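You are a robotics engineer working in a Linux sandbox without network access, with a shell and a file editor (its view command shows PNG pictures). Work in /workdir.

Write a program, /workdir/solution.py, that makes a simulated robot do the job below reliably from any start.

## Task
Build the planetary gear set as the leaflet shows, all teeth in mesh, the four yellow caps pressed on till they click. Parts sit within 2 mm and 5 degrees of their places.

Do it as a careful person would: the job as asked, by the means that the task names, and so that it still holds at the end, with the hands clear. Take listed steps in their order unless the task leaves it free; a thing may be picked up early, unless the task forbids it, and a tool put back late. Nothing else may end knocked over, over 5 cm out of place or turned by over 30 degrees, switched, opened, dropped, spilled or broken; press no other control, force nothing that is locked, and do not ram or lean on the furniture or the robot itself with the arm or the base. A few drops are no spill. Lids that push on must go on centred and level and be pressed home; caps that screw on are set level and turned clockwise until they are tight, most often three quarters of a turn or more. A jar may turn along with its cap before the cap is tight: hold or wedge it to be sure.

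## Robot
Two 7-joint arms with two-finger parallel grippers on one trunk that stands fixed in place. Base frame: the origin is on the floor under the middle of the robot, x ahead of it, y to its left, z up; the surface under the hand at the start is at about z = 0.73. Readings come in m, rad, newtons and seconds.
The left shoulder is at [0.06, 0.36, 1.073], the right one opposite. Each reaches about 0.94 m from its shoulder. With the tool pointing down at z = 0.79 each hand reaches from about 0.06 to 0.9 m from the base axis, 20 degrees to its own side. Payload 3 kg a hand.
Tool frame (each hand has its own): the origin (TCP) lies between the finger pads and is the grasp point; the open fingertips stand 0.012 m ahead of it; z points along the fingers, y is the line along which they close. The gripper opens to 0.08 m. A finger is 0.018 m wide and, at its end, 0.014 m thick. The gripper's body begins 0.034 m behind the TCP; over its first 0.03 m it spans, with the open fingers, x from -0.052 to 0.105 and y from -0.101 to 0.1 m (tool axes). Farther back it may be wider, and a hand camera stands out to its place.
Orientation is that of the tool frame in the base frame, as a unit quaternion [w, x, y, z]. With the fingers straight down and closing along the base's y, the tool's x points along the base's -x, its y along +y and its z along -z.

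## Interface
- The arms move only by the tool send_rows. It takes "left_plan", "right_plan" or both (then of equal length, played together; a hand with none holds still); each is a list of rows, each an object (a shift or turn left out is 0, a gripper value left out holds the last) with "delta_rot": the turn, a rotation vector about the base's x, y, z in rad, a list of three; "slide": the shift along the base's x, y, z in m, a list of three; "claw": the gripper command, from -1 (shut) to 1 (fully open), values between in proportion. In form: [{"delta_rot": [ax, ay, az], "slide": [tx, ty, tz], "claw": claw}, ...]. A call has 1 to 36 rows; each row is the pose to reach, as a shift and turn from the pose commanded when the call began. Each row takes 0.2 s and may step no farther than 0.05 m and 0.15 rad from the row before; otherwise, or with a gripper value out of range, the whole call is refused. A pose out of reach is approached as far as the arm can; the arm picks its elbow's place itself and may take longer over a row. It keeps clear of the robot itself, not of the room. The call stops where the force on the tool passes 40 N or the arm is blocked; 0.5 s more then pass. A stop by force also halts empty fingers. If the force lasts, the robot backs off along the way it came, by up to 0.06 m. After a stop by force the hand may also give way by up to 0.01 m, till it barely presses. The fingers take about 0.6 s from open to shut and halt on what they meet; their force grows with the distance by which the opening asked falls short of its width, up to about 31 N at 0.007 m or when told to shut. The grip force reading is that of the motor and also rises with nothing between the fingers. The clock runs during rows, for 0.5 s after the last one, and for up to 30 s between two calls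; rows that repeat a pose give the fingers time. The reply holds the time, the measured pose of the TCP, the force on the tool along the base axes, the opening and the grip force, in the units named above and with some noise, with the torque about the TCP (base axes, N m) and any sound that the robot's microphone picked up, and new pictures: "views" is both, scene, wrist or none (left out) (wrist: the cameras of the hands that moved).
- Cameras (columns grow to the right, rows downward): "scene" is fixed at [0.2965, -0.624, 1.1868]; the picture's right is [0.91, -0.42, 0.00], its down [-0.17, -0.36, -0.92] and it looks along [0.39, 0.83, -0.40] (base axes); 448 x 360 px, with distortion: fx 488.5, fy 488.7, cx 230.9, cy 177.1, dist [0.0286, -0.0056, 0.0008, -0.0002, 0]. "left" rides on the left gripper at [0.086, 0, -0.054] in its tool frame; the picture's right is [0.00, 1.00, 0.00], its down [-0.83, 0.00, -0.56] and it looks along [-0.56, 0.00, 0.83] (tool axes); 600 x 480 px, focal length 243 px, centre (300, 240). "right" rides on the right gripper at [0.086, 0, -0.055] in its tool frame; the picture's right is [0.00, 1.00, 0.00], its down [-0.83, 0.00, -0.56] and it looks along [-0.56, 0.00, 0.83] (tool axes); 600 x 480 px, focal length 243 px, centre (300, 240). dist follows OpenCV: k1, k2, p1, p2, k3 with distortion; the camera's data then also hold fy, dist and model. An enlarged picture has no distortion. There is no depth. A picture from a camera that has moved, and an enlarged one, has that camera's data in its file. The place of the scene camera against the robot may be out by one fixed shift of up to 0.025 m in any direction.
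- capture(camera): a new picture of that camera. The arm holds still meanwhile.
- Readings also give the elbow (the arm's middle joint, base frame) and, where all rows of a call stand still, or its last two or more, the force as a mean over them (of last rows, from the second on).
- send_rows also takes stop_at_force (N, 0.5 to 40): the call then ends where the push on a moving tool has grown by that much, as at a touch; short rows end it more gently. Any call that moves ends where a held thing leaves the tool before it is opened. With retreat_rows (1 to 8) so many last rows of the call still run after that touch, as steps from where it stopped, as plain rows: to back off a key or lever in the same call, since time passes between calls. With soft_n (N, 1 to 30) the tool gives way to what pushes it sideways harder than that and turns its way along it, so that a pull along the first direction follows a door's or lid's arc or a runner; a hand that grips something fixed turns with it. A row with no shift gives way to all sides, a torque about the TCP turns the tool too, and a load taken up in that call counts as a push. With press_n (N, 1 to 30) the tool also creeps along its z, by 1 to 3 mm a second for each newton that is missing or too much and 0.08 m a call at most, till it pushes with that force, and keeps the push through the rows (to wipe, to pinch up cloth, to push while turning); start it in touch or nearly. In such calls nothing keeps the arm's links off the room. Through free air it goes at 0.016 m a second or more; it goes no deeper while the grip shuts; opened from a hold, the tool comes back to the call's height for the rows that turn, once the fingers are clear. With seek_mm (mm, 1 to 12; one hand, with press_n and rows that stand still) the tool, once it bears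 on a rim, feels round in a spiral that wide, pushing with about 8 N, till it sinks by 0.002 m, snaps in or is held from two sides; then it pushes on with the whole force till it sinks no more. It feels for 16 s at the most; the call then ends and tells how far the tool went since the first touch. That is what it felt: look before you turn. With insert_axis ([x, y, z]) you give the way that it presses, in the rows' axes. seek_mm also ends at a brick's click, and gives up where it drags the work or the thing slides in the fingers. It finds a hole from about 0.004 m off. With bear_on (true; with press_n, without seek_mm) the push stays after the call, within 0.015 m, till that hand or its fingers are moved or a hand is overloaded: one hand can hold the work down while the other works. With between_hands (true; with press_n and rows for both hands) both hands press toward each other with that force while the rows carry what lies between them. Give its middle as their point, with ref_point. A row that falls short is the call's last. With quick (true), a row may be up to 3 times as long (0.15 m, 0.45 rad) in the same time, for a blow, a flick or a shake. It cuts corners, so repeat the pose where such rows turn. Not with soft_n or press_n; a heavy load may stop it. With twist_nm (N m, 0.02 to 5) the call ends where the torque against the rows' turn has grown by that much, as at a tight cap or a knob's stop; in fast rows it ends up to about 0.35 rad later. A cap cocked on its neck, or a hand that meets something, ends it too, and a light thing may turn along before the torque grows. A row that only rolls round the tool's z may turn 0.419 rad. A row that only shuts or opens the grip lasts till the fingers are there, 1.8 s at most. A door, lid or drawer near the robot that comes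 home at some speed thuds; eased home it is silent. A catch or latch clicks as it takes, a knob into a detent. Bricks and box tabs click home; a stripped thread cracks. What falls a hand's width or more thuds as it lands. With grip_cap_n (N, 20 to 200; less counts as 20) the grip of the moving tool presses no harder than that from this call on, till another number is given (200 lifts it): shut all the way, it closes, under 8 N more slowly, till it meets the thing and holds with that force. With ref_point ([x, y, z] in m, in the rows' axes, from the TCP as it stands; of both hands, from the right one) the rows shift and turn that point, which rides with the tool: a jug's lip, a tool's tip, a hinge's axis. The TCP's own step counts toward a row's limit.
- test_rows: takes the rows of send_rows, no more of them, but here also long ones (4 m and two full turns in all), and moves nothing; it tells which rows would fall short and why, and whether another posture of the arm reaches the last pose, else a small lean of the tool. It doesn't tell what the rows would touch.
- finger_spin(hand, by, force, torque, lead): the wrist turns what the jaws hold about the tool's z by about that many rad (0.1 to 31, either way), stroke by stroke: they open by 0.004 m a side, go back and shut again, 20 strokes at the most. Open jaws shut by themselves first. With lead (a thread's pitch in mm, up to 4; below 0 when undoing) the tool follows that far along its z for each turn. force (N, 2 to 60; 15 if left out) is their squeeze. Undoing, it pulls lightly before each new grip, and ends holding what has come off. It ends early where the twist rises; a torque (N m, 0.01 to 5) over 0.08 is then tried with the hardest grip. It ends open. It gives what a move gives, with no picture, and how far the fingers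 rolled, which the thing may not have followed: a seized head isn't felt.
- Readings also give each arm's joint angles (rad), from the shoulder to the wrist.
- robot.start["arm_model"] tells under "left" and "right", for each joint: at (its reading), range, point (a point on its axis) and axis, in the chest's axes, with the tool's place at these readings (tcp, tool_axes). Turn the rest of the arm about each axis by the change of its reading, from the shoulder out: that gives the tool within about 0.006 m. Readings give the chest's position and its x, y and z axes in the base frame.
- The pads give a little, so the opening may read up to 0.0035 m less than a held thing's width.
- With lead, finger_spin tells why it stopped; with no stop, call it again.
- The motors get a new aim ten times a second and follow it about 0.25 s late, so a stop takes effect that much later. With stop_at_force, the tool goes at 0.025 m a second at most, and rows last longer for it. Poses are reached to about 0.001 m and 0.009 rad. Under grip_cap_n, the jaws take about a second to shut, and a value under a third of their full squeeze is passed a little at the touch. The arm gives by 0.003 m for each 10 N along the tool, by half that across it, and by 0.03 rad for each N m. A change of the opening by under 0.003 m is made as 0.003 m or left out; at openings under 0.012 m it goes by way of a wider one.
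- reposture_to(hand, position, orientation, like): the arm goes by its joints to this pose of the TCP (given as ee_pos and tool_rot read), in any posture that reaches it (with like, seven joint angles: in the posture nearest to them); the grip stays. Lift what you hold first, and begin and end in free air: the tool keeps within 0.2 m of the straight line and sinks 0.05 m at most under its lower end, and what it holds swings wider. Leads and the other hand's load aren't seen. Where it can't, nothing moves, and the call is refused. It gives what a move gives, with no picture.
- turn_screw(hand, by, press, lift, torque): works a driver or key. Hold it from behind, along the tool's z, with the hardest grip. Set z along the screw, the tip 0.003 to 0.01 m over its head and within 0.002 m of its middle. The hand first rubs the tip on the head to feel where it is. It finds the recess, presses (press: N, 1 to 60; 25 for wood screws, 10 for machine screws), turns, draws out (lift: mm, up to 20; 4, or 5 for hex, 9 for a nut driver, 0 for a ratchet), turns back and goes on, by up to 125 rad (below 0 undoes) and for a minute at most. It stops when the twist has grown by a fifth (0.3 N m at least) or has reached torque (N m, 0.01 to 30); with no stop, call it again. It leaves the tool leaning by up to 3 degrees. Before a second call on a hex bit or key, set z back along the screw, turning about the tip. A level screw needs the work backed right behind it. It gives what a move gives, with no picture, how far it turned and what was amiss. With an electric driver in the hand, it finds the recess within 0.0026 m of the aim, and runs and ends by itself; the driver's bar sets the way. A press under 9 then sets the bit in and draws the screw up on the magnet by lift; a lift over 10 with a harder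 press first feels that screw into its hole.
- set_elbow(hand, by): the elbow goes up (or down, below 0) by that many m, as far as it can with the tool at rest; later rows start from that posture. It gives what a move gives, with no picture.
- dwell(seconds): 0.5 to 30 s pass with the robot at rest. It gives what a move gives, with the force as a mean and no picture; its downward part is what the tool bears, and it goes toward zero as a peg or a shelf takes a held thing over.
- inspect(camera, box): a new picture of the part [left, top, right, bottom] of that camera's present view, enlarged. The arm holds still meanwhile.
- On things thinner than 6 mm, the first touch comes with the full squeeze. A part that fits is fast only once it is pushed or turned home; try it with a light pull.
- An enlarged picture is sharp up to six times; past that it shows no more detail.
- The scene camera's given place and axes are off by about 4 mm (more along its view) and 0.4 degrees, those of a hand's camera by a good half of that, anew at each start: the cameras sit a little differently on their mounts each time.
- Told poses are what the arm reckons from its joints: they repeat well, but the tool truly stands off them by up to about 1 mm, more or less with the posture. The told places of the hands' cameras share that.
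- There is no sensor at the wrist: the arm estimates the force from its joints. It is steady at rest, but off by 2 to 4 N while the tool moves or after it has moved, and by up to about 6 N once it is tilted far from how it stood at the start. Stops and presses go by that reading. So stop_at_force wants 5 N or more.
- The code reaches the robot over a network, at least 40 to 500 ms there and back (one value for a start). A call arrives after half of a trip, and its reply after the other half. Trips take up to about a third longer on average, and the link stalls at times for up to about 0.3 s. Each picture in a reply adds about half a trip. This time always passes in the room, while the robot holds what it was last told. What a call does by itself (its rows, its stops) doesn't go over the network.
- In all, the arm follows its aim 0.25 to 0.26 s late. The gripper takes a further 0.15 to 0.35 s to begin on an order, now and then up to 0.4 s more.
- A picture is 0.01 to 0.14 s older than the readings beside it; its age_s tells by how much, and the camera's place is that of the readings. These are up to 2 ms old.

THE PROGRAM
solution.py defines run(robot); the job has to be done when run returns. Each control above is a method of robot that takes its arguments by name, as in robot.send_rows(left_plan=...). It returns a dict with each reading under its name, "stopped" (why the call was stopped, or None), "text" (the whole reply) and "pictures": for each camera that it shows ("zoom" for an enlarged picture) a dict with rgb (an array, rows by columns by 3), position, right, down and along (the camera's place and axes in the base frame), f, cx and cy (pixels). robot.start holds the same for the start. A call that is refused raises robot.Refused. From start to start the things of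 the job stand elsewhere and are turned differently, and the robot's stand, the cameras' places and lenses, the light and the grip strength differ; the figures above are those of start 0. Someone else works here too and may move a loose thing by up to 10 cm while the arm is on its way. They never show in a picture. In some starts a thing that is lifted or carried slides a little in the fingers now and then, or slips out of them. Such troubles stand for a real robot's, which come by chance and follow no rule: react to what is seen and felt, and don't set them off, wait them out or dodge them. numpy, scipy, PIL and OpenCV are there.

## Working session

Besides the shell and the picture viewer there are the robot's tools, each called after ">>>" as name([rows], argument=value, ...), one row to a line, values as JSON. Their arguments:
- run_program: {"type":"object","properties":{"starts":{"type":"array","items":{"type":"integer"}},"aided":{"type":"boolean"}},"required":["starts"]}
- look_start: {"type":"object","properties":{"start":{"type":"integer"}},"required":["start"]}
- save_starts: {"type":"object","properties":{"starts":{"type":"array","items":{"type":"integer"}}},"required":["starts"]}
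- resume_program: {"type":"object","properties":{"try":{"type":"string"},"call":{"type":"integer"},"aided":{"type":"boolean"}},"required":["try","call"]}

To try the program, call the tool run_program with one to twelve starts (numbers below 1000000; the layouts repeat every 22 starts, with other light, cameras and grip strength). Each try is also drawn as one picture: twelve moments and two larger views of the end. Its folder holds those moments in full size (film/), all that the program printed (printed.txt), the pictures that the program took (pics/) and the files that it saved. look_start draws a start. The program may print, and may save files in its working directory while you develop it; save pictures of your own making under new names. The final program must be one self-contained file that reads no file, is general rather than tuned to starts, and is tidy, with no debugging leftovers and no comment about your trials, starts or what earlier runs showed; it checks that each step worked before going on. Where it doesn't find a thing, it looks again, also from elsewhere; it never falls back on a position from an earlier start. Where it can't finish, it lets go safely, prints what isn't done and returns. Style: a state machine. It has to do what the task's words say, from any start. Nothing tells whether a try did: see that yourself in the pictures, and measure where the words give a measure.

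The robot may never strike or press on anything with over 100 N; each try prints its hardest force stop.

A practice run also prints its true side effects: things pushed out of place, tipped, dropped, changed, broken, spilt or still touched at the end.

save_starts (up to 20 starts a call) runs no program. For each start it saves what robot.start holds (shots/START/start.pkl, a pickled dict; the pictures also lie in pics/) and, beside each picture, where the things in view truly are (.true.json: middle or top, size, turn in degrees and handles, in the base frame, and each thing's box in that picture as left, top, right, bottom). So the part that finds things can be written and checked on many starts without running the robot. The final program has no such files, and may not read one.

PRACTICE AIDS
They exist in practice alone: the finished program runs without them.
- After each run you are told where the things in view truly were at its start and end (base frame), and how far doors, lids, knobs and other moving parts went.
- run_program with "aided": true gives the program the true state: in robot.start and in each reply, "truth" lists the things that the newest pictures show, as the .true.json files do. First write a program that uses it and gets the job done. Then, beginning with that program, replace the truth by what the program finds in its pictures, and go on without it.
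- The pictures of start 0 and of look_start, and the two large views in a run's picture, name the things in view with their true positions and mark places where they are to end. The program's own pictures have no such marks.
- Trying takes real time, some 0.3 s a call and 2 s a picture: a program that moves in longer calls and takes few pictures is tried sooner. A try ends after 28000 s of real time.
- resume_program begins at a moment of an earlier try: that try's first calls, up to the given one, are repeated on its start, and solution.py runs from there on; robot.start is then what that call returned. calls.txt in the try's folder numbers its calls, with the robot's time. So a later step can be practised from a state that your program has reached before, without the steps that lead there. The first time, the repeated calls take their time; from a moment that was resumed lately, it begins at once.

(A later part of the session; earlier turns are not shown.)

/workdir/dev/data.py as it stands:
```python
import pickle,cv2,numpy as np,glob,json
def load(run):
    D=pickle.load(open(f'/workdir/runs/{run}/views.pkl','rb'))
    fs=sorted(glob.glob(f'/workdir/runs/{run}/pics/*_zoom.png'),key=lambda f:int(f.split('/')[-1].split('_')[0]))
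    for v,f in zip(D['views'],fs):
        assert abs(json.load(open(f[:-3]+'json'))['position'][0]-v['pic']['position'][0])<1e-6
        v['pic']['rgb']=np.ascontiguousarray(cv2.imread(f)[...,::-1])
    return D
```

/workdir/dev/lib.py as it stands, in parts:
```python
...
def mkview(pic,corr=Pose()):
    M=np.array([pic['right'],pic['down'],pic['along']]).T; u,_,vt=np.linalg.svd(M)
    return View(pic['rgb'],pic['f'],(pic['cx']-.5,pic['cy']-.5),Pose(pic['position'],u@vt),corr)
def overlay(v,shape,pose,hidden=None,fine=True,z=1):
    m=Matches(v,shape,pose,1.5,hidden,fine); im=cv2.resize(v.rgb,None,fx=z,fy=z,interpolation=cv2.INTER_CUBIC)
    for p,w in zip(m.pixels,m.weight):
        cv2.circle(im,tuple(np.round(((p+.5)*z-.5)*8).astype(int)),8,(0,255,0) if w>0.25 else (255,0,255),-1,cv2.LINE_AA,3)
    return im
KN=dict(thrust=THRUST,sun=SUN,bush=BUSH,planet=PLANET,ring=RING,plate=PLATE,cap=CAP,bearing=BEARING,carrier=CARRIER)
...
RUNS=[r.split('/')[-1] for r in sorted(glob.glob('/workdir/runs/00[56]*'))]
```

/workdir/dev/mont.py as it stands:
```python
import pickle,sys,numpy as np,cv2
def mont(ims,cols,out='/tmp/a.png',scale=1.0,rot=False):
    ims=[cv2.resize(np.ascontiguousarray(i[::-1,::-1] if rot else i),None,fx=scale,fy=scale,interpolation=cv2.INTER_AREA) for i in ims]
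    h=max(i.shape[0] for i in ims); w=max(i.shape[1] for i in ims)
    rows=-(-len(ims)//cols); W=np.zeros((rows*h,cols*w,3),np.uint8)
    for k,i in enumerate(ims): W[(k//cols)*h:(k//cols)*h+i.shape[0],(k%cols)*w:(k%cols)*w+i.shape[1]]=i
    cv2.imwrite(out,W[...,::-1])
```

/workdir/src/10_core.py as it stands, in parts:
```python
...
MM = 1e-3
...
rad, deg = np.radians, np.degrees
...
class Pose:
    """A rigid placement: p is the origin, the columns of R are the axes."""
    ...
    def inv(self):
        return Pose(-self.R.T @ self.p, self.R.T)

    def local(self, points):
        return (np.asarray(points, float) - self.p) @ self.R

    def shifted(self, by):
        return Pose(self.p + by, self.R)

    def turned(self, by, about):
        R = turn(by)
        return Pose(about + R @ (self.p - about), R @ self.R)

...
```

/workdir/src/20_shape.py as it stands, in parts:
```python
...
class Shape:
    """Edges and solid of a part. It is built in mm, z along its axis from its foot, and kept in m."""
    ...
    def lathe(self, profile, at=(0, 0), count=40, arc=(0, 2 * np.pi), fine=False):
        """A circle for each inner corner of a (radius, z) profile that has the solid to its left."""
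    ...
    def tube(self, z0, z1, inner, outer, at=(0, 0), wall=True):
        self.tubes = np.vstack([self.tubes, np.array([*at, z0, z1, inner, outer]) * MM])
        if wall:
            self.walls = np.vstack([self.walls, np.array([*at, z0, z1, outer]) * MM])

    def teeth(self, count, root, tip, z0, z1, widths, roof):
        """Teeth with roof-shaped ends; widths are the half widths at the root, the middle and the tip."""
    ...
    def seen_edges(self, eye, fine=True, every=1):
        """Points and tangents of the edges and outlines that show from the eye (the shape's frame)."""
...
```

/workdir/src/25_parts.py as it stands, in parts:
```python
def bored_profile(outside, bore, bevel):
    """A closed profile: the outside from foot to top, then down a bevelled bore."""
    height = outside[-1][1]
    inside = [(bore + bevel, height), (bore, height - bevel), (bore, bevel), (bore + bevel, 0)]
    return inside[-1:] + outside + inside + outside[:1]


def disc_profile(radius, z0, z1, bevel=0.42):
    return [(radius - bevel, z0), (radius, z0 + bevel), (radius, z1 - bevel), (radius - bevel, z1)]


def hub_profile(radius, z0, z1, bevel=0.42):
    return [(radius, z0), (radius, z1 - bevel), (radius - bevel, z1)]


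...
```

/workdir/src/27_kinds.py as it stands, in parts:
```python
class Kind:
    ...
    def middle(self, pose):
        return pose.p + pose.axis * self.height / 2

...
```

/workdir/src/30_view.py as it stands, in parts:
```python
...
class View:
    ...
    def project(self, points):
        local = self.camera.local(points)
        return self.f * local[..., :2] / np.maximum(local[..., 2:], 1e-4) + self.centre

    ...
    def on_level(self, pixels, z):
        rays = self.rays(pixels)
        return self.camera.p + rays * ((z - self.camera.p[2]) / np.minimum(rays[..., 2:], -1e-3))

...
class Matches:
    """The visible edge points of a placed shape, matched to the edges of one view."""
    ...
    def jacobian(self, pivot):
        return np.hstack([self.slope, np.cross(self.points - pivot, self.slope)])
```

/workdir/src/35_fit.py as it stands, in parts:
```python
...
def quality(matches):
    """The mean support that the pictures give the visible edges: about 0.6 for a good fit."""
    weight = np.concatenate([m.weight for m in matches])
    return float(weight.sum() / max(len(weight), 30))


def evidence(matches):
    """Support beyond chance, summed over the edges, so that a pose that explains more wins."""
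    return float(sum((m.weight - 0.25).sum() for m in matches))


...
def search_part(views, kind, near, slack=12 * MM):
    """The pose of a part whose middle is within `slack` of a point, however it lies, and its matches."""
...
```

```bash
cd /workdir/dev; cat > t_search.py <<'E'
from lib import *
from multiprocessing import Pool
C=pickle.load(open('/workdir/dev/cal.pkl','rb'))
def job(r):
    D=load(r); out=[]; rng=np.random.default_rng(1)
    V=[v for v in D['views'] if 'truth' in v]
    for i,v in enumerate(V):
        if len(sys.argv)>1 and v['tag'] not in sys.argv[1:]: continue
        t=v['truth']; k=KN[v['tag']]; view=mkview(v['pic'],Pose(*C[r,v['hand']][:2])); X=np.array(t['centre'])
        near=view.on_level(view.project(X+rng.uniform(-.006,.006,3)*[1,1,0]),0.736+k.height/2+(0.011 if k is THRUST else 0)); t0=time.time()
        p,ms=search_part([view],k,near)
        tilt=deg(p.tilt); tilt=min(tilt,180-tilt) if k.two_sided else tilt
        out.append(dict(r=r,i=i,k=v['tag'],e=(k.middle(p)-X)*1e3,dt=tilt-t['tilt'],tt=t['tilt'],q=quality(ms),ev=evidence(ms),t=time.time()-t0,p=(p.p,p.R)))
        o=out[-1]; o['bad']=np.linalg.norm(o['e'])>4 or abs(o['dt'])>4
        if o['bad']: o['im']=overlay(view,k.shape,p)
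    return out
with Pool(2) as P: O=sum(P.map(job,RUNS),[])
for k in KN:
    o=[x for x in O if x['k']==k]; g=[x for x in o if not x['bad']]
    if g: print(k,len(o),'bad',len(o)-len(g),'e',np.mean([x['e'] for x in g],0),np.std([x['e'] for x in g],0),'dt %.2f'%np.std([x['dt'] for x in g]),'q',np.percentile([x['q'] for x in g],[0,10,50]),'t %.1f'%np.mean([x['t'] for x in o]))
B=[x for x in O if x['bad']]
for x in B[:20]: print(x['r'],x['i'],x['k'],x['e'],x['tt'],'%.0f q %.2f'%(x['dt'],x['q']))
if B: mont([x['im'] for x in B[:15]],5,rot=True,scale=.55)
if len(sys.argv)==1: pickle.dump([{k:v for k,v in x.items() if k!='im'} for x in O],open('search.pkl','wb'))
E
time python3 t_search.py
```

```text
thrust 24 bad 0 e [-0.06  0.28  0.26] [0.61 0.49 0.28] dt 0.13 q [0.68 0.7  0.74] t 0.2
sun 24 bad 0 e [-0.12  0.01  0.2 ] [0.65 0.55 0.46] dt 0.23 q [0.56 0.6  0.66] t 0.4
bush 96 bad 94 e [-1.73 -1.06  2.99] [0.34 0.55 0.23] dt 0.25 q [0.64 0.64 0.65] t 0.3
planet 96 bad 6 e [-0.61 -0.04  0.43] [0.69 0.66 0.3 ] dt 0.39 q [0.5  0.57 0.64] t 0.2
ring 24 bad 0 e [ 0.58 -0.06 -0.79] [0.74 0.73 0.32] dt 0.41 q [0.39 0.51 0.57] t 0.4
plate 24 bad 0 e [0.22 0.01 0.17] [0.61 0.44 0.28] dt 0.13 q [0.65 0.67 0.71] t 0.4
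cap 48 bad 2 e [-0.6   0.03  0.78] [0.72 0.7  0.39] dt 0.32 q [0.7  0.73 0.77] t 0.2
bearing 24 bad 0 e [-0.13  0.16  0.36] [0.78 0.28 0.36] dt 0.27 q [0.55 0.7  0.78] t 0.3
005_start0 2 bush [-3.07  0.85  4.4 ] 0 0 q 0.63
005_start0 3 bush [-3.48  2.7   3.86] 0 1 q 0.66
005_start0 16 bush [-1.09 -0.02  4.89] 0 0 q 0.60
005_start0 17 bush [-0.78 -2.35  4.13] 0 0 q 0.64
005_start0 18 bush [-0.67  0.45  4.44] 0 0 q 0.59
005_start0 19 bush [-0.75 -2.19  4.04] 0 0 q 0.69
005_start0 22 bush [-1.08  0.82  4.51] 0 0 q 0.60
005_start0 23 bush [-2.01 -1.2   4.94] 0 0 q 0.65
005_start1 16 bush [-1.99 -1.4   5.3 ] 0 1 q 0.67
005_start1 17 bush [-2.94 -2.94  4.22] 0 0 q 0.66
005_start1 18 bush [-1.47 -1.42  4.44] 0 0 q 0.64
005_start1 19 bush [-2.52 -2.92  4.76] 0 0 q 0.70
005_start1 20 bush [-2.54 -1.47  4.58] 0 0 q 0.68
005_start1 21 bush [-3.1  -3.43  4.53] 0 0 q 0.73
005_start1 24 bush [-2.32 -1.8   4.66] 0 0 q 0.67
005_start1 25 bush [-2.72 -3.65  4.38] 0 0 q 0.69
005_start5 18 bush [-2.45 -0.69  3.97] 0 0 q 0.62
005_start5 19 bush [-3.47 -1.62  3.81] 0 0 q 0.70
005_start5 21 bush [-3.68 -1.97  4.06] 37 -0 q 0.58
005_start5 22 bush [-2.24 -0.01  3.68] 0 0 q 0.61
real	0m55.758s
user	1m45.992s
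sys	0m3.326s
```

```bash
cd /workdir/dev; cat > g4.py <<'E'
from lib import *
from scipy.spatial import cKDTree
C=pickle.load(open('cal.pkl','rb')); O=pickle.load(open('search.pkl','rb'))
def bush(g):
    s=Shape(); ro,rb,ri,hf,h,c,ci=[g[k] for k in 'ro rb ri hf h c ci'.split()]
    s.lathe(bored_profile(disc_profile(ro,0,hf,c)+hub_profile(rb,hf,h,c),ri,ci),count=30); s.tube(0,hf,ri,ro); s.tube(hf-.6,h,ri,rb); return s
def cap(g):
    s=Shape(); r,h,c,d,zg,ri,ci,cb=[g[k] for k in 'r h c d zg ri ci cb'.split()]
    s.lathe([(ri,8),(ri,ci),(ri+ci,0),(r-cb,0),(r,cb),(r,zg),(r,h-d),(r-c,h),(0,h)],count=30); s.tube(0,h-d,ri,r); s.tube(8,h,0,r-c,wall=False); return s
def ring(g):
    s=Shape(); ro,ri,rr,hf,h,c,ht=[g[k] for k in 'ro ri rr hf h c ht'.split()]
    s.lathe([(rr,0),(ro,0),(ro,hf),(ro,h-c),(ro-c,h),(ri+c,h),(ri,h-c),(ri,ht),(rr,ht),(rr,0)],count=90)
    s.tube(0,ht,rr,ro); s.tube(ht-.6,h,ri,ro)
    s.teeth(44,rr,g['tip'],g['t0'],g['t1'],(g['w0'],g['w1'],g['w2']),g['roof']); return s
for name,build,g,sc in (('bush',bush,dict(ro=9.6,rb=6.15,ri=4.2,hf=4.1,h=18.4,c=.43,ci=.5),1.027),('cap',cap,dict(r=7.53,h=12.7,c=1.2,d=1.85,zg=8.1,ri=4.1,ci=.6,cb=.3),1.004),('ring',ring,dict(ro=52.05,ri=48,rr=46.4,hf=17.5,h=30,c=.45,ht=17.5,tip=42.45,t0=0,t1=17.5,w0=1.8,w1=1.2,w2=.7,roof=1.7),.996)):
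    inst=[]
    for r in RUNS[:9]:
        D=load(r); V=[v for v in D['views'] if 'truth' in v]
        for o in O:
            if o['r']==r and o['k']==name and abs(o['dt'])<3 and (o['tt'] in(0,180,103,90)):
                v=V[o['i']]; view=mkview(v['pic'],Pose(*C[r,v['hand']][:2])); p=Pose(*o['p']); p.p=view.camera.p+(p.p-view.camera.p)*sc
                inst.append([view,p,o['tt']==0,.739 if v['truth']['foot_top_z'][0]>.735 else .73])
    inst=inst[:30]; keys=list(g)
    for it,reach in enumerate((2,2,2,1.5,1.5,1.2,1.2,1.2)):
        sh=build(g); sh2=[build({**g,k:g[k]+.01}) for k in keys]; Hs=np.eye(len(keys))*1e6; bs=np.zeros(len(keys)); keep=[]; q=[]
        for I in inst:
            v,p,up,z=I; m=Matches(v,sh,p,reach); Jp=m.jacobian(p.p); Jg=[]; q.append(m.weight.mean())
            for s2 in sh2:
                p2=p(s2.seen_edges(p.local(v.camera.p))[0]); d,i=cKDTree(p2).query(m.points); Jg.append((((p2[i]-m.points)*(d<3e-5)[:,None])*m.slope).sum(1)/.01/MM)
            Jg=np.array(Jg).T; w=m.weight[:,None]
            A=Jp.T@(Jp*w)+np.diag([1e4,1e4,1e4+up*1e8,10,10,10]); a=Jp.T@(m.weight*m.offset); a[2]+=up*1e8*(z-p.p[2]); B=Jp.T@(Jg*w); Ai=np.linalg.inv(A)
            Hs+=Jg.T@(Jg*w)-B.T@Ai@B; bs+=Jg.T@(m.weight*m.offset)-B.T@Ai@a; keep.append((Ai,a,B))
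        x=np.linalg.solve(Hs,bs)*(it>0)
        for I,(Ai,a,B) in zip(inst,keep): s=Ai@(a-B@x); I[1]=I[1].turned(s[3:],I[1].p).shifted(s[:3])
        for k,d in zip(keys,x): g[k]+=d/MM
    print(name,len(inst),'%.2f'%np.mean(q),{k:round(float(v),2) for k,v in g.items()})
E
python3 g4.py; python3 t_search.py planet cap
```

```text
bush 30 0.68 {'ro': 9.52, 'rb': 6.22, 'ri': 4.12, 'hf': 4.13, 'h': 18.55, 'c': 0.41, 'ci': 0.45}
cap 30 0.76 {'r': 7.49, 'h': 12.98, 'c': 1.18, 'd': 1.96, 'zg': 8.26, 'ri': 4.12, 'ci': 0.63, 'cb': 0.36}
ring 12 0.56 {'ro': 51.96, 'ri': 48.15, 'rr': 46.73, 'hf': 16.66, 'h': 29.75, 'c': 0.33, 'ht': 16.29, 'tip': 42.5, 't0': 0.0, 't1': 18.04, 'w0': 1.8, 'w1': 1.2, 'w2': 0.8, 'roof': 1.7}
planet 96 bad 4 e [-0.61 -0.05  0.42] [0.69 0.65 0.32] dt 0.41 q [0.5  0.57 0.63] t 0.2
cap 48 bad 2 e [-0.59  0.03  0.77] [0.71 0.7  0.39] dt 0.51 q [0.7  0.73 0.77] t 0.2
006_start17 19 planet [-3.73 -1.22 -0.8 ] 27 25 q 0.23
006_start4 25 planet [ 3.17 10.93 -7.24] 37 44 q 0.26
006_start4 28 cap [ 0.52 -0.85 -0.61] 90 11 q 0.47
006_start4 29 cap [-4.34 -3.21  3.34] 90 1 q 0.52
006_start6 26 planet [-3.04 -0.91 -0.94] 32 58 q 0.27
006_start6 27 planet [-5.91  3.71  3.58] 32 2 q 0.34
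```

View /tmp/a.png

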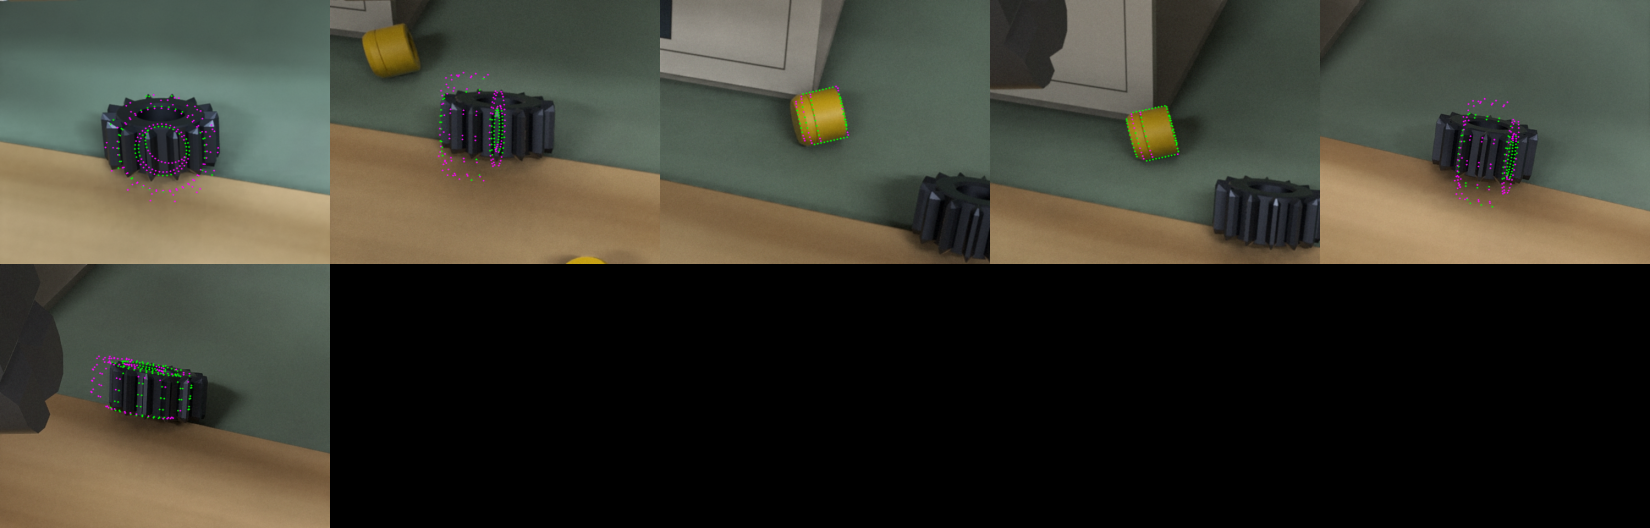

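```bash
cd /workdir && ls -la . src dev runs && wc -l src/*.py dev/*.py && cat src/10_core.py src/20_shape.py
```

```text
.:
total 60
drwxr-xr-x  8 agent agent  4096 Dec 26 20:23 .
drwxr-xr-x 22 root  root   4096 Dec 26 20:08 ..
drwxr-xr-x  2 agent agent  4096 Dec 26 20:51 dev
drwxr-xr-x  2 agent agent  4096 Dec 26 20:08 pics
drwxr-xr-x 17 agent agent  4096 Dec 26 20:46 runs
drwxr-xr-x 22 agent agent  4096 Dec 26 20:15 shots
-rw-r--r--  1 agent agent 24167 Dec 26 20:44 solution.py
drwxr-xr-x  2 agent agent  4096 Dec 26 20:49 src
drwxr-xr-x  3 agent agent  4096 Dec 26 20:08 start0
-rw-r--r--  1 agent agent   793 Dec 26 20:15 summ.py

dev:
total 204
drwxr-xr-x 2 agent agent   4096 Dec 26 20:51 .
drwxr-xr-x 8 agent agent   4096 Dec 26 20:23 ..
-rw-r--r-- 1 agent agent   2181 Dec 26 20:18 base.py
-rw-r--r-- 1 agent agent   8092 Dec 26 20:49 cal.pkl
-rw-r--r-- 1 agent agent    445 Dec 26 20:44 data.py
-rw-r--r-- 1 agent agent   9502 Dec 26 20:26 exp1.py
-rw-r--r-- 1 agent agent   2871 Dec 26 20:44 exp2.py
-rw-r--r-- 1 agent agent   5758 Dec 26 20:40 exphead.py
-rw-r--r-- 1 agent agent    633 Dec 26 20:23 g1.py
-rw-r--r-- 1 agent agent   4547 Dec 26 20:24 g2.py
-rw-r--r-- 1 agent agent    742 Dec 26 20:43 g3.py
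-rw-r--r-- 1 agent agent   2806 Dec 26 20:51 g4.py
-rw-r--r-- 1 agent agent   3964 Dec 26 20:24 geo.py
-rw-r--r-- 1 agent agent   1302 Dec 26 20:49 lib.py
-rw-r--r-- 1 agent agent    499 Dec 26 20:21 mont.py
-rw-r--r-- 1 agent agent 116225 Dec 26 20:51 search.pkl
-rw-r--r-- 1 agent agent    564 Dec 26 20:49 t_cal.py
-rw-r--r-- 1 agent agent   1623 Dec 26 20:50 t_search.py

runs:
total 68
drwxr-xr-x 17 agent agent 4096 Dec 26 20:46 .
drwxr-xr-x  8 agent agent 4096 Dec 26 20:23 ..
drwxr-xr-x  4 agent agent 4096 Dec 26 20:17 002_start0
drwxr-xr-x  4 agent agent 4096 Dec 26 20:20 003_start0
drwxr-xr-x  4 agent agent 4096 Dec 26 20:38 004_start16
drwxr-xr-x  4 agent agent 4096 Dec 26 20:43 005_start0
drwxr-xr-x  4 agent agent 4096 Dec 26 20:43 005_start1
drwxr-xr-x  4 agent agent 4096 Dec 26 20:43 005_start5
drwxr-xr-x  4 agent agent 4096 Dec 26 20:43 005_start7
drwxr-xr-x  4 agent agent 4096 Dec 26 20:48 006_start10
drwxr-xr-x  4 agent agent 4096 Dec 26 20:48 006_start11
drwxr-xr-x  4 agent agent 4096 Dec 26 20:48 006_start13
drwxr-xr-x  4 agent agent 4096 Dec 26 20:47 006_start14
drwxr-xr-x  4 agent agent 4096 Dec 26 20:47 006_start17
drwxr-xr-x  4 agent agent 4096 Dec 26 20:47 006_start18
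drwxr-xr-x  4 agent agent 4096 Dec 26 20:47 006_start4
drwxr-xr-x  4 agent agent 4096 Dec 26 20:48 006_start6

src:
total 44
drwxr-xr-x 2 agent agent 4096 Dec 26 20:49 .
drwxr-xr-x 8 agent agent 4096 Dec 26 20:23 ..
-rw-r--r-- 1 agent agent 2049 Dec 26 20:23 10_core.py
-rw-r--r-- 1 agent agent 5232 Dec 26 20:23 20_shape.py
-rw-r--r-- 1 agent agent 3856 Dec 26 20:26 25_parts.py
-rw-r--r-- 1 agent agent 2026 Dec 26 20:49 27_kinds.py
-rw-r--r-- 1 agent agent 4401 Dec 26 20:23 30_view.py
-rw-r--r-- 1 agent agent 7108 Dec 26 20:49 35_fit.py
   79 src/10_core.py
   92 src/20_shape.py
  106 src/25_parts.py
   38 src/27_kinds.py
   88 src/30_view.py
  126 src/35_fit.py
   38 dev/base.py
    8 dev/data.py
  137 dev/exp1.py
   37 dev/exp2.py
   84 dev/exphead.py
    9 dev/g1.py
   67 dev/g2.py
   11 dev/g3.py
   36 dev/g4.py
   67 dev/geo.py
   19 dev/lib.py
    7 dev/mont.py
   10 dev/t_cal.py
   24 dev/t_search.py
 1083 total
import cv2
import numpy as np
from scipy.spatial.transform import Rotation

MM = 1e-3
UP = np.array([0.0, 0.0, 1.0])
rad, deg = np.radians, np.degrees


# ---------------------------------------------------------------- frames

def unit(v):
    v = np.asarray(v, float)
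    return v / np.maximum(np.linalg.norm(v, axis=-1, keepdims=True), 1e-12)


def turn(rotvec):
    return Rotation.from_rotvec(np.asarray(rotvec, float)).as_matrix()


def rotvec(matrix):
    return Rotation.from_matrix(matrix).as_rotvec()


def turn_between(a, b):
    """The shortest turn, as a rotation vector, that takes direction a to b."""
    axis = np.cross(a, b)
    if np.linalg.norm(axis) < 1e-9:
        return np.zeros(3) if np.dot(a, b) > 0 else np.pi * unit(np.cross(a, [0.6, 0.8, 0.1]))
    return unit(axis) * np.arctan2(np.linalg.norm(axis), np.dot(a, b))


def heading(angle):
    return np.array([np.cos(angle), np.sin(angle), 0.0])


def wrap(angle, period=2 * np.pi):
    return (angle + period / 2) % period - period / 2


class Pose:
    """A rigid placement: p is the origin, the columns of R are the axes."""

    def __init__(self, p=(0, 0, 0), R=None):
        self.p = np.array(p, float)
        self.R = np.eye(3) if R is None else np.array(R, float)

    def __matmul__(self, other):
        return Pose(self.p + self.R @ other.p, self.R @ other.R)

    def __call__(self, points):
        return np.asarray(points, float) @ self.R.T + self.p

    def inv(self):
        return Pose(-self.R.T @ self.p, self.R.T)

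    def local(self, points):
        return (np.asarray(points, float) - self.p) @ self.R

    def shifted(self, by):
        return Pose(self.p + by, self.R)

    def turned(self, by, about):
        R = turn(by)
        return Pose(about + R @ (self.p - about), R @ self.R)

    @property
    def axis(self):
        return self.R[:, 2]

    @property
    def tilt(self):
        return float(np.arccos(np.clip(self.R[2, 2], -1, 1)))

    @property
    def yaw(self):
        return float(np.arctan2(self.R[1, 0], self.R[0, 0]))


# ---------------------------------------------------------------- shapes of the parts

class Shape:
    """Edges and solid of a part. It is built in mm, z along its axis from its foot, and kept in m."""

    SPACING = 1.6

    def __init__(self):
        self.edge = np.zeros((0, 4, 3))   # point, tangent and the normals of the two faces that meet
        self.fine = np.zeros(0, bool)     # edges that depend on the turn about the axis
        self.tubes = np.zeros((0, 6))     # the solid: x, y, z0, z1, inner and outer radius
        self.walls = np.zeros((0, 5))     # round walls that give an outline: x, y, z0, z1, radius

    def add_edges(self, points, tangents, n1, n2, fine):
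        rows = np.stack(np.broadcast_arrays(np.asarray(points) * MM, unit(tangents), unit(n1), unit(n2)), axis=1)
        self.edge = np.concatenate([self.edge, rows])
        self.fine = np.concatenate([self.fine, np.full(len(rows), fine)])

    def line(self, a, b, n1, n2, count=None):
        a, b = np.array(a, float), np.array(b, float)
        count = count or max(1, round(np.linalg.norm(b - a) / self.SPACING))
        self.add_edges(a + np.outer((np.arange(count) + 0.5) / count, b - a), b - a, n1, n2, True)

    def lathe(self, profile, at=(0, 0), count=40, arc=(0, 2 * np.pi), fine=False):
        """A circle for each inner corner of a (radius, z) profile that has the solid to its left."""
        profile = np.array(profile, float)
        step = unit(np.diff(profile, axis=0))
        angle = arc[0] + (np.arange(count) + 0.5) / count * (arc[1] - arc[0])
        out = np.column_stack([np.cos(angle), np.sin(angle), 0 * angle])
        for (r, z), a, b in zip(profile[1:-1], step[:-1], step[1:]):
            self.add_edges(out * r + [at[0], at[1], z], np.cross(UP, out),
                           out * a[1] - UP * a[0], out * b[1] - UP * b[0], fine)

    def tube(self, z0, z1, inner, outer, at=(0, 0), wall=True):
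        self.tubes = np.vstack([self.tubes, np.array([*at, z0, z1, inner, outer]) * MM])
        if wall:
            self.walls = np.vstack([self.walls, np.array([*at, z0, z1, outer]) * MM])

    def teeth(self, count, root, tip, z0, z1, widths, roof):
        """Teeth with roof-shaped ends; widths are the half widths at the root, the middle and the tip."""
        radii = (root, (root + tip) / 2, tip)
        for angle in np.arange(count) * 2 * np.pi / count:
            e, s = heading(angle), heading(angle + np.pi / 2)
            out = e * np.sign(tip - root)
            for side in (s, -s):
                flank = [e * r + side * w for r, w in zip(radii, widths)]
                for a, b in zip(flank[:-1], flank[1:]):
                    self.line(a + UP * (z1 - roof), b + UP * (z1 - roof), side, side + UP, 1)
                self.line(flank[2] + UP * (z0 + roof), flank[2] + UP * (z1 - roof), out, side + 0.6 * out, 3)
            self.line(e * root + UP * z1, e * tip + UP * z1, UP + s, UP - s, 2)
            middle = e * (0.6 * root + 0.4 * tip)
            self.tube(z0 + roof / 2, z1 - roof / 2, 0, 1.25 * widths[0], middle[:2], wall=False)

    def hides(self, points, eye):
        """Which of the points are hidden from the eye by the solid; all in the shape's frame."""
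        x, y, z0, z1, inner, outer = self.tubes.T
        margin = 0.25 * MM
        ray = eye - points
        dz = np.where(np.abs(ray[:, 2:]) < 1e-9, 1e-9, ray[:, 2:])
        ta, tb = (z0 + margin - points[:, 2:]) / dz, (z1 - margin - points[:, 2:]) / dz
        lo, hi = np.maximum(np.minimum(ta, tb), 0), np.minimum(np.maximum(ta, tb), 1)
        ox, oy = points[:, :1] - x, points[:, 1:2] - y
        a = ray[:, :1] ** 2 + ray[:, 1:2] ** 2 + 1e-12
        b, c = ox * ray[:, :1] + oy * ray[:, 1:2], ox ** 2 + oy ** 2

        def radius2(t):
            return (a * t + 2 * b) * t + c

        near = radius2(np.minimum(np.maximum(-b / a, lo), hi))
        far = np.maximum(radius2(lo), radius2(hi))
        return ((lo < hi) & (near < (outer - margin) ** 2) & (far > (inner + margin) ** 2)).any(axis=1)

    def seen_edges(self, eye, fine=True, every=1):
        """Points and tangents of the edges and outlines that show from the eye (the shape's frame)."""
        edge = (self.edge if fine else self.edge[~self.fine])[::every]
        ray = unit(eye - edge[:, 0])
        facing = np.einsum('nkj,nj->nk', edge[:, 2:], ray).max(axis=1) > 0.05
        points, tangents = [edge[facing, 0]], [edge[facing, 1]]
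        for x, y, z0, z1, r in self.walls:
            distance = np.hypot(eye[0] - x, eye[1] - y)
            if distance > 1.05 * r:
                count = max(1, round((z1 - z0) / (0.6 * every * self.SPACING * MM)))
                z = z0 + (np.arange(count) + 0.5) / count * (z1 - z0)
                for side in (-1, 1):
                    angle = np.arctan2(eye[1] - y, eye[0] - x) + side * np.arccos(r / distance)
                    points.append(np.outer(z, UP) + heading(angle) * r + [x, y, 0])
                    tangents.append(np.tile(UP, (count, 1)))
        points, tangents = np.concatenate(points), np.concatenate(tangents)
        keep = ~self.hides(points, eye) & (np.abs(np.sum(tangents * unit(eye - points), axis=1)) < 0.96)
        return points[keep], tangents[keep]
```

```bash
cd /workdir && cat src/25_parts.py src/27_kinds.py src/30_view.py
```

```text
def bored_profile(outside, bore, bevel):
    """A closed profile: the outside from foot to top, then down a bevelled bore."""
    height = outside[-1][1]
    inside = [(bore + bevel, height), (bore, height - bevel), (bore, bevel), (bore + bevel, 0)]
    return inside[-1:] + outside + inside + outside[:1]


def disc_profile(radius, z0, z1, bevel=0.42):
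    return [(radius - bevel, z0), (radius, z0 + bevel), (radius, z1 - bevel), (radius - bevel, z1)]


def hub_profile(radius, z0, z1, bevel=0.42):
    return [(radius, z0), (radius, z1 - bevel), (radius - bevel, z1)]


def thrust_shape():
    s = Shape()
    s.lathe(bored_profile(disc_profile(13, 0, 4), 6.15, 0.65))
    s.tube(0, 4, 6.15, 13)
    return s


def bearing_shape():
    s = Shape()
    s.lathe(bored_profile(disc_profile(15.95, 0, 10), 6.15, 0.65))
    s.lathe([(15, 10), (13.45, 10), (13.05, 9.6), (8.95, 9.6), (8.55, 10), (7, 10)])
    s.lathe([(7, 0), (8.55, 0), (8.95, 0.4), (13.05, 0.4), (13.45, 0), (15, 0)])
    s.tube(0, 10, 6.15, 15.95)
    return s


def sun_shape():
    s = Shape()
    s.lathe(bored_profile(disc_profile(13.75, 0, 14) + hub_profile(11, 14, 31), 6.15, 0.65))
    s.tube(0, 14, 6.15, 13.75, wall=False)
    s.tube(13.4, 31, 6.15, 11)
    s.teeth(16, 13.75, 17.6, 0, 14, (1.6, 1.3, 0.55), 1.9)
    return s


def bush_shape():
    s = Shape()
    s.lathe(bored_profile(disc_profile(9.35, 0, 4) + hub_profile(6, 4, 18), 4.1, 0.5), count=30)
    s.tube(0, 4, 4.1, 9.35)
    s.tube(3.4, 18, 4.1, 6)
    return s


def planet_shape():
    s = Shape()
    s.lathe(bored_profile(disc_profile(11.75, 0, 14), 6.3, 0.8))
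    s.tube(0, 14, 6.3, 11.75, wall=False)
    s.teeth(14, 11.75, 15.6, 0, 14, (1.5, 1.35, 0.55), 1.8)
    return s


def ring_shape():
    s = Shape()
    s.lathe([(46.6, 0), (52.25, 0), (52.25, 17.5), (52.25, 29.55), (51.8, 30), (48.6, 30), (48.15, 29.55),
             (48.15, 17.5), (46.6, 17.5), (46.6, 0)], count=90)
    s.tube(0, 17.5, 46.6, 52.25)
    s.tube(16.9, 30, 48.15, 52.25)
    s.teeth(44, 46.6, 42.6, 0, 17.5, (1.8, 1.2, 0.7), 1.7)
    return s


def plate_shape():
    s = Shape()
    s.lathe([(16.5, 0), (16.5, 15), (11.9, 15), (11.3, 14.4), (11.3, 0), (16.5, 0)])
    s.tube(0, 15, 11.3, 16.5)
    for angle in np.arange(4) * np.pi / 2:
        e, side = heading(angle), heading(angle + np.pi / 2)
        s.lathe([(8.5, 4.8), (4.35, 4.8), (4.35, 0), (8.5, 0)], 30 * e[:2], 16, fine=True)
        s.lathe([(0, 0), (8.5, 0), (8.5, 4.8), (0, 4.8)], 30 * e[:2], 14,
                (angle - np.pi / 2, angle + np.pi / 2), fine=True)
        s.tube(0, 4.8, 4.35, 8.5, 30 * e[:2], wall=False)
        s.tube(0, 4.8, 0, 8.5, 19 * e[:2], wall=False)
        for n in (side, -side):
            s.line(14 * e + 8.5 * n + 4.8 * UP, 30 * e + 8.5 * n + 4.8 * UP, UP, n)
            s.line(14 * e + 8.5 * n, 30 * e + 8.5 * n, -UP, n)
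    return s


def cap_shape():
    s = Shape()
    s.lathe([(4.1, 8), (4.1, 0.6), (4.7, 0), (7.5, 0), (7.5, 8.1), (7.5, 10.8), (6.3, 12.65), (0, 12.65)], count=30)
    s.tube(0, 10.8, 4.1, 7.5)
    s.tube(8, 12.65, 0, 6.3, wall=False)
    return s


def carrier_shape():
    s = Shape()
    s.lathe([(54.85, 24), (54.85, 31.5), (54.35, 32), (0, 32)], count=100)
    s.tube(24, 32, 0, 54.85)
    pins = [((0, 0), 6, 80, 1.5, 2.25)] + [(30 * heading(k * np.pi / 2)[:2], 3.95, 63, 1, 1.5) for k in range(4)]
    for k, (at, r, top, inset, drop) in enumerate(pins):
        s.lathe([(9, 32), (r, 32), (r, top - drop), (r - inset, top), (0, top)], at, 20, fine=k > 0)
        s.tube(31.4, top - drop, 0, r, at)
        s.tube(top - drop - 1, top, 0, r - inset, at, wall=False)
    corners = np.array([(74.7, 64.7, 15.4), (-74.7, 64.7, 15.4), (-74.7, -64.7, 15.4), (74.7, -64.7, 15.4)])
    for a, b in zip(corners, np.roll(corners, -1, axis=0)):
        s.line(a, b, UP, np.cross(b - a, UP), 30)
    return s


class Kind:
    """What is known of one sort of part. Lengths are given in mm and kept in m."""

    def __init__(self, name, shape, radius, height, colour, count=1, period=0.0, two_sided=False,
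                 lying=None, max_tilt=180):
        self.name, self.shape, self.colour, self.count = name, shape, colour, count
        self.radius, self.height = radius * MM, height * MM
        self.period = period              # turn about the axis after which it looks the same; 0: any
        self.two_sided = two_sided        # either end may be up
        self.lying = lying and rad(lying)  # tilt of the axis when it lies on its side
        self.max_tilt = rad(90 if two_sided else max_tilt)
        self.size = np.hypot(self.radius, self.height / 2)

    def middle(self, pose):
        return pose.p + pose.axis * self.height / 2

    def with_middle(self, point, R):
        return Pose(point - R[:, 2] * self.height / 2, R)

    def lowest(self, pose):
        """Height of the part's lowest point."""
        x, y, z0, z1, _, radius = self.shape.tubes.T
        ends = [pose(np.column_stack([x, y, z]))[:, 2] for z in (z0, z1)]
        return float((np.minimum(*ends) - radius * np.sin(pose.tilt)).min())


CARRIER = Kind('carrier', carrier_shape(), 55, 80, 'blue', period=np.pi)
THRUST = Kind('thrust ring', thrust_shape(), 13, 4, 'brass', two_sided=True, lying=90)
SUN = Kind('sun gear', sun_shape(), 17.6, 31, 'steel', period=np.pi / 8, lying=110)
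BUSH = Kind('bush', bush_shape(), 9.5, 18, 'copper', 4, lying=103)
PLANET = Kind('planet gear', planet_shape(), 15.6, 14, 'dark', 4, np.pi / 7, True, lying=90)
RING = Kind('ring gear', ring_shape(), 52.25, 30, 'dark', period=np.pi / 22, max_tilt=30)
PLATE = Kind('carrier plate', plate_shape(), 38.5, 15, 'red', period=np.pi / 2, max_tilt=35)
CAP = Kind('cap', cap_shape(), 7.5, 12.65, 'yellow', 4, lying=90)
BEARING = Kind('pilot bearing', bearing_shape(), 16, 10, 'steel', two_sided=True, lying=90)
KINDS = (THRUST, SUN, BUSH, PLANET, RING, PLATE, CAP, BEARING)


# ---------------------------------------------------------------- pictures

class View:
    """A picture with the true place of its camera, and the strength of the edges in it."""

    def __init__(self, rgb, f, centre, told, correction):
        self.rgb, self.f, self.centre = rgb, f, np.array(centre, float)
        self.told, self.camera = told, told @ correction
        self.gradients = {}

    def project(self, points):
        local = self.camera.local(points)
        return self.f * local[..., :2] / np.maximum(local[..., 2:], 1e-4) + self.centre

    def rays(self, pixels):
        flat = (np.asarray(pixels, float) - self.centre) / self.f
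        return unit(np.concatenate([flat, np.ones_like(flat[..., :1])], axis=-1)) @ self.camera.R.T

    def on_level(self, pixels, z):
        rays = self.rays(pixels)
        return self.camera.p + rays * ((z - self.camera.p[2]) / np.minimum(rays[..., 2:], -1e-3))

    def inside(self, pixels, border=2):
        height, width = self.rgb.shape[:2]
        return ((pixels > border) & (pixels < [width - 1 - border, height - 1 - border])).all(axis=-1)

    def scale(self, point):
        """Pixels to the metre at a point."""
        return self.f / self.camera.local(point)[2]

    def gradient(self, blur):
        """Colour gradients along x and y, in units of the picture's grain."""
        if blur not in self.gradients:
            image = cv2.GaussianBlur(np.sqrt(self.rgb.astype(np.float32) + 20), (0, 0), blur)
            gx, gy = cv2.Sobel(image, -1, 1, 0), cv2.Sobel(image, -1, 0, 1)
            grain = max(float(np.median(np.sqrt((gx ** 2 + gy ** 2).sum(axis=2))[::3, ::3])), 0.12)
            self.gradients[blur] = gx / grain, gy / grain
        return self.gradients[blur]

    def nearest_edges(self, pixels, normals, reach):
        """For each pixel the offset along its normal to the most likely edge, and that edge's worth (0 to 1)."""
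        blur = 1.0 if reach < 4 else 1.5
        span = int(np.ceil(2 * reach)) + 2
        offsets = np.arange(-span, span + 1, dtype=np.float32)
        along = normals[:, ::-1] * [1, -1]
        gx = gy = 0
        for side in (-2.0, 0.0, 2.0):
            grid = ((pixels + side * along)[:, None] + offsets[:, None] * normals[:, None]).astype(np.float32)
            x, y = (cv2.remap(g, grid, None, cv2.INTER_LINEAR) / 3 for g in self.gradient(blur))
            gx, gy = gx + x, gy + y
        nx, ny = normals[:, :1, None], normals[:, 1:, None]
        across = np.linalg.norm(gx * nx + gy * ny, axis=2)
        strength = np.maximum(across - 1.5 * np.linalg.norm(gx * ny - gy * nx, axis=2) - 0.5, 0)
        left, middle, right = across[:, :-2], across[:, 1:-1], across[:, 2:]
        peak = (middle >= left) & (middle > right)
        worth = peak * strength[:, 1:-1] / (strength[:, 1:-1] + 2.5)
        place = offsets[1:-1] + peak * 0.5 * (right - left) / np.maximum(2 * middle - left - right, 1e-6)
        best = np.argmax(worth * np.exp(-0.5 * (place / reach) ** 2), axis=1)
        rows = np.arange(len(best))
        return place[rows, best], worth[rows, best]


class Matches:
    """The visible edge points of a placed shape, matched to the edges of one view."""

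    def __init__(self, view, shape, pose, reach, hidden=None, fine=True, every=1):
        local, tangents = shape.seen_edges(pose.local(view.camera.p), fine, every)
        points = pose(local)
        pixels = view.project(points)
        keep = view.inside(pixels)
        if hidden is not None:
            keep &= ~hidden(points, view)
        self.points, self.pixels = points[keep], pixels[keep]
        along = unit(view.project(self.points + tangents[keep] @ pose.R.T * 1e-4) - self.pixels)
        self.normals = along[:, ::-1] * [1, -1]
        self.offset = self.worth = np.zeros(0)
        if keep.any():
            self.offset, self.worth = view.nearest_edges(self.pixels, self.normals, reach)
        self.weight = self.worth * np.exp(-0.5 * (self.offset / reach) ** 2)
        seen = view.camera.local(self.points)
        depth = seen[:, 2:]
        slope = np.hstack([self.normals, -np.sum(self.normals * seen[:, :2], axis=1, keepdims=True) / depth])
        self.slope = (slope * view.f / depth) @ view.camera.R.T   # pixels along the normal for a shift of the point

    def jacobian(self, pivot):
        return np.hstack([self.slope, np.cross(self.points - pivot, self.slope)])
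```

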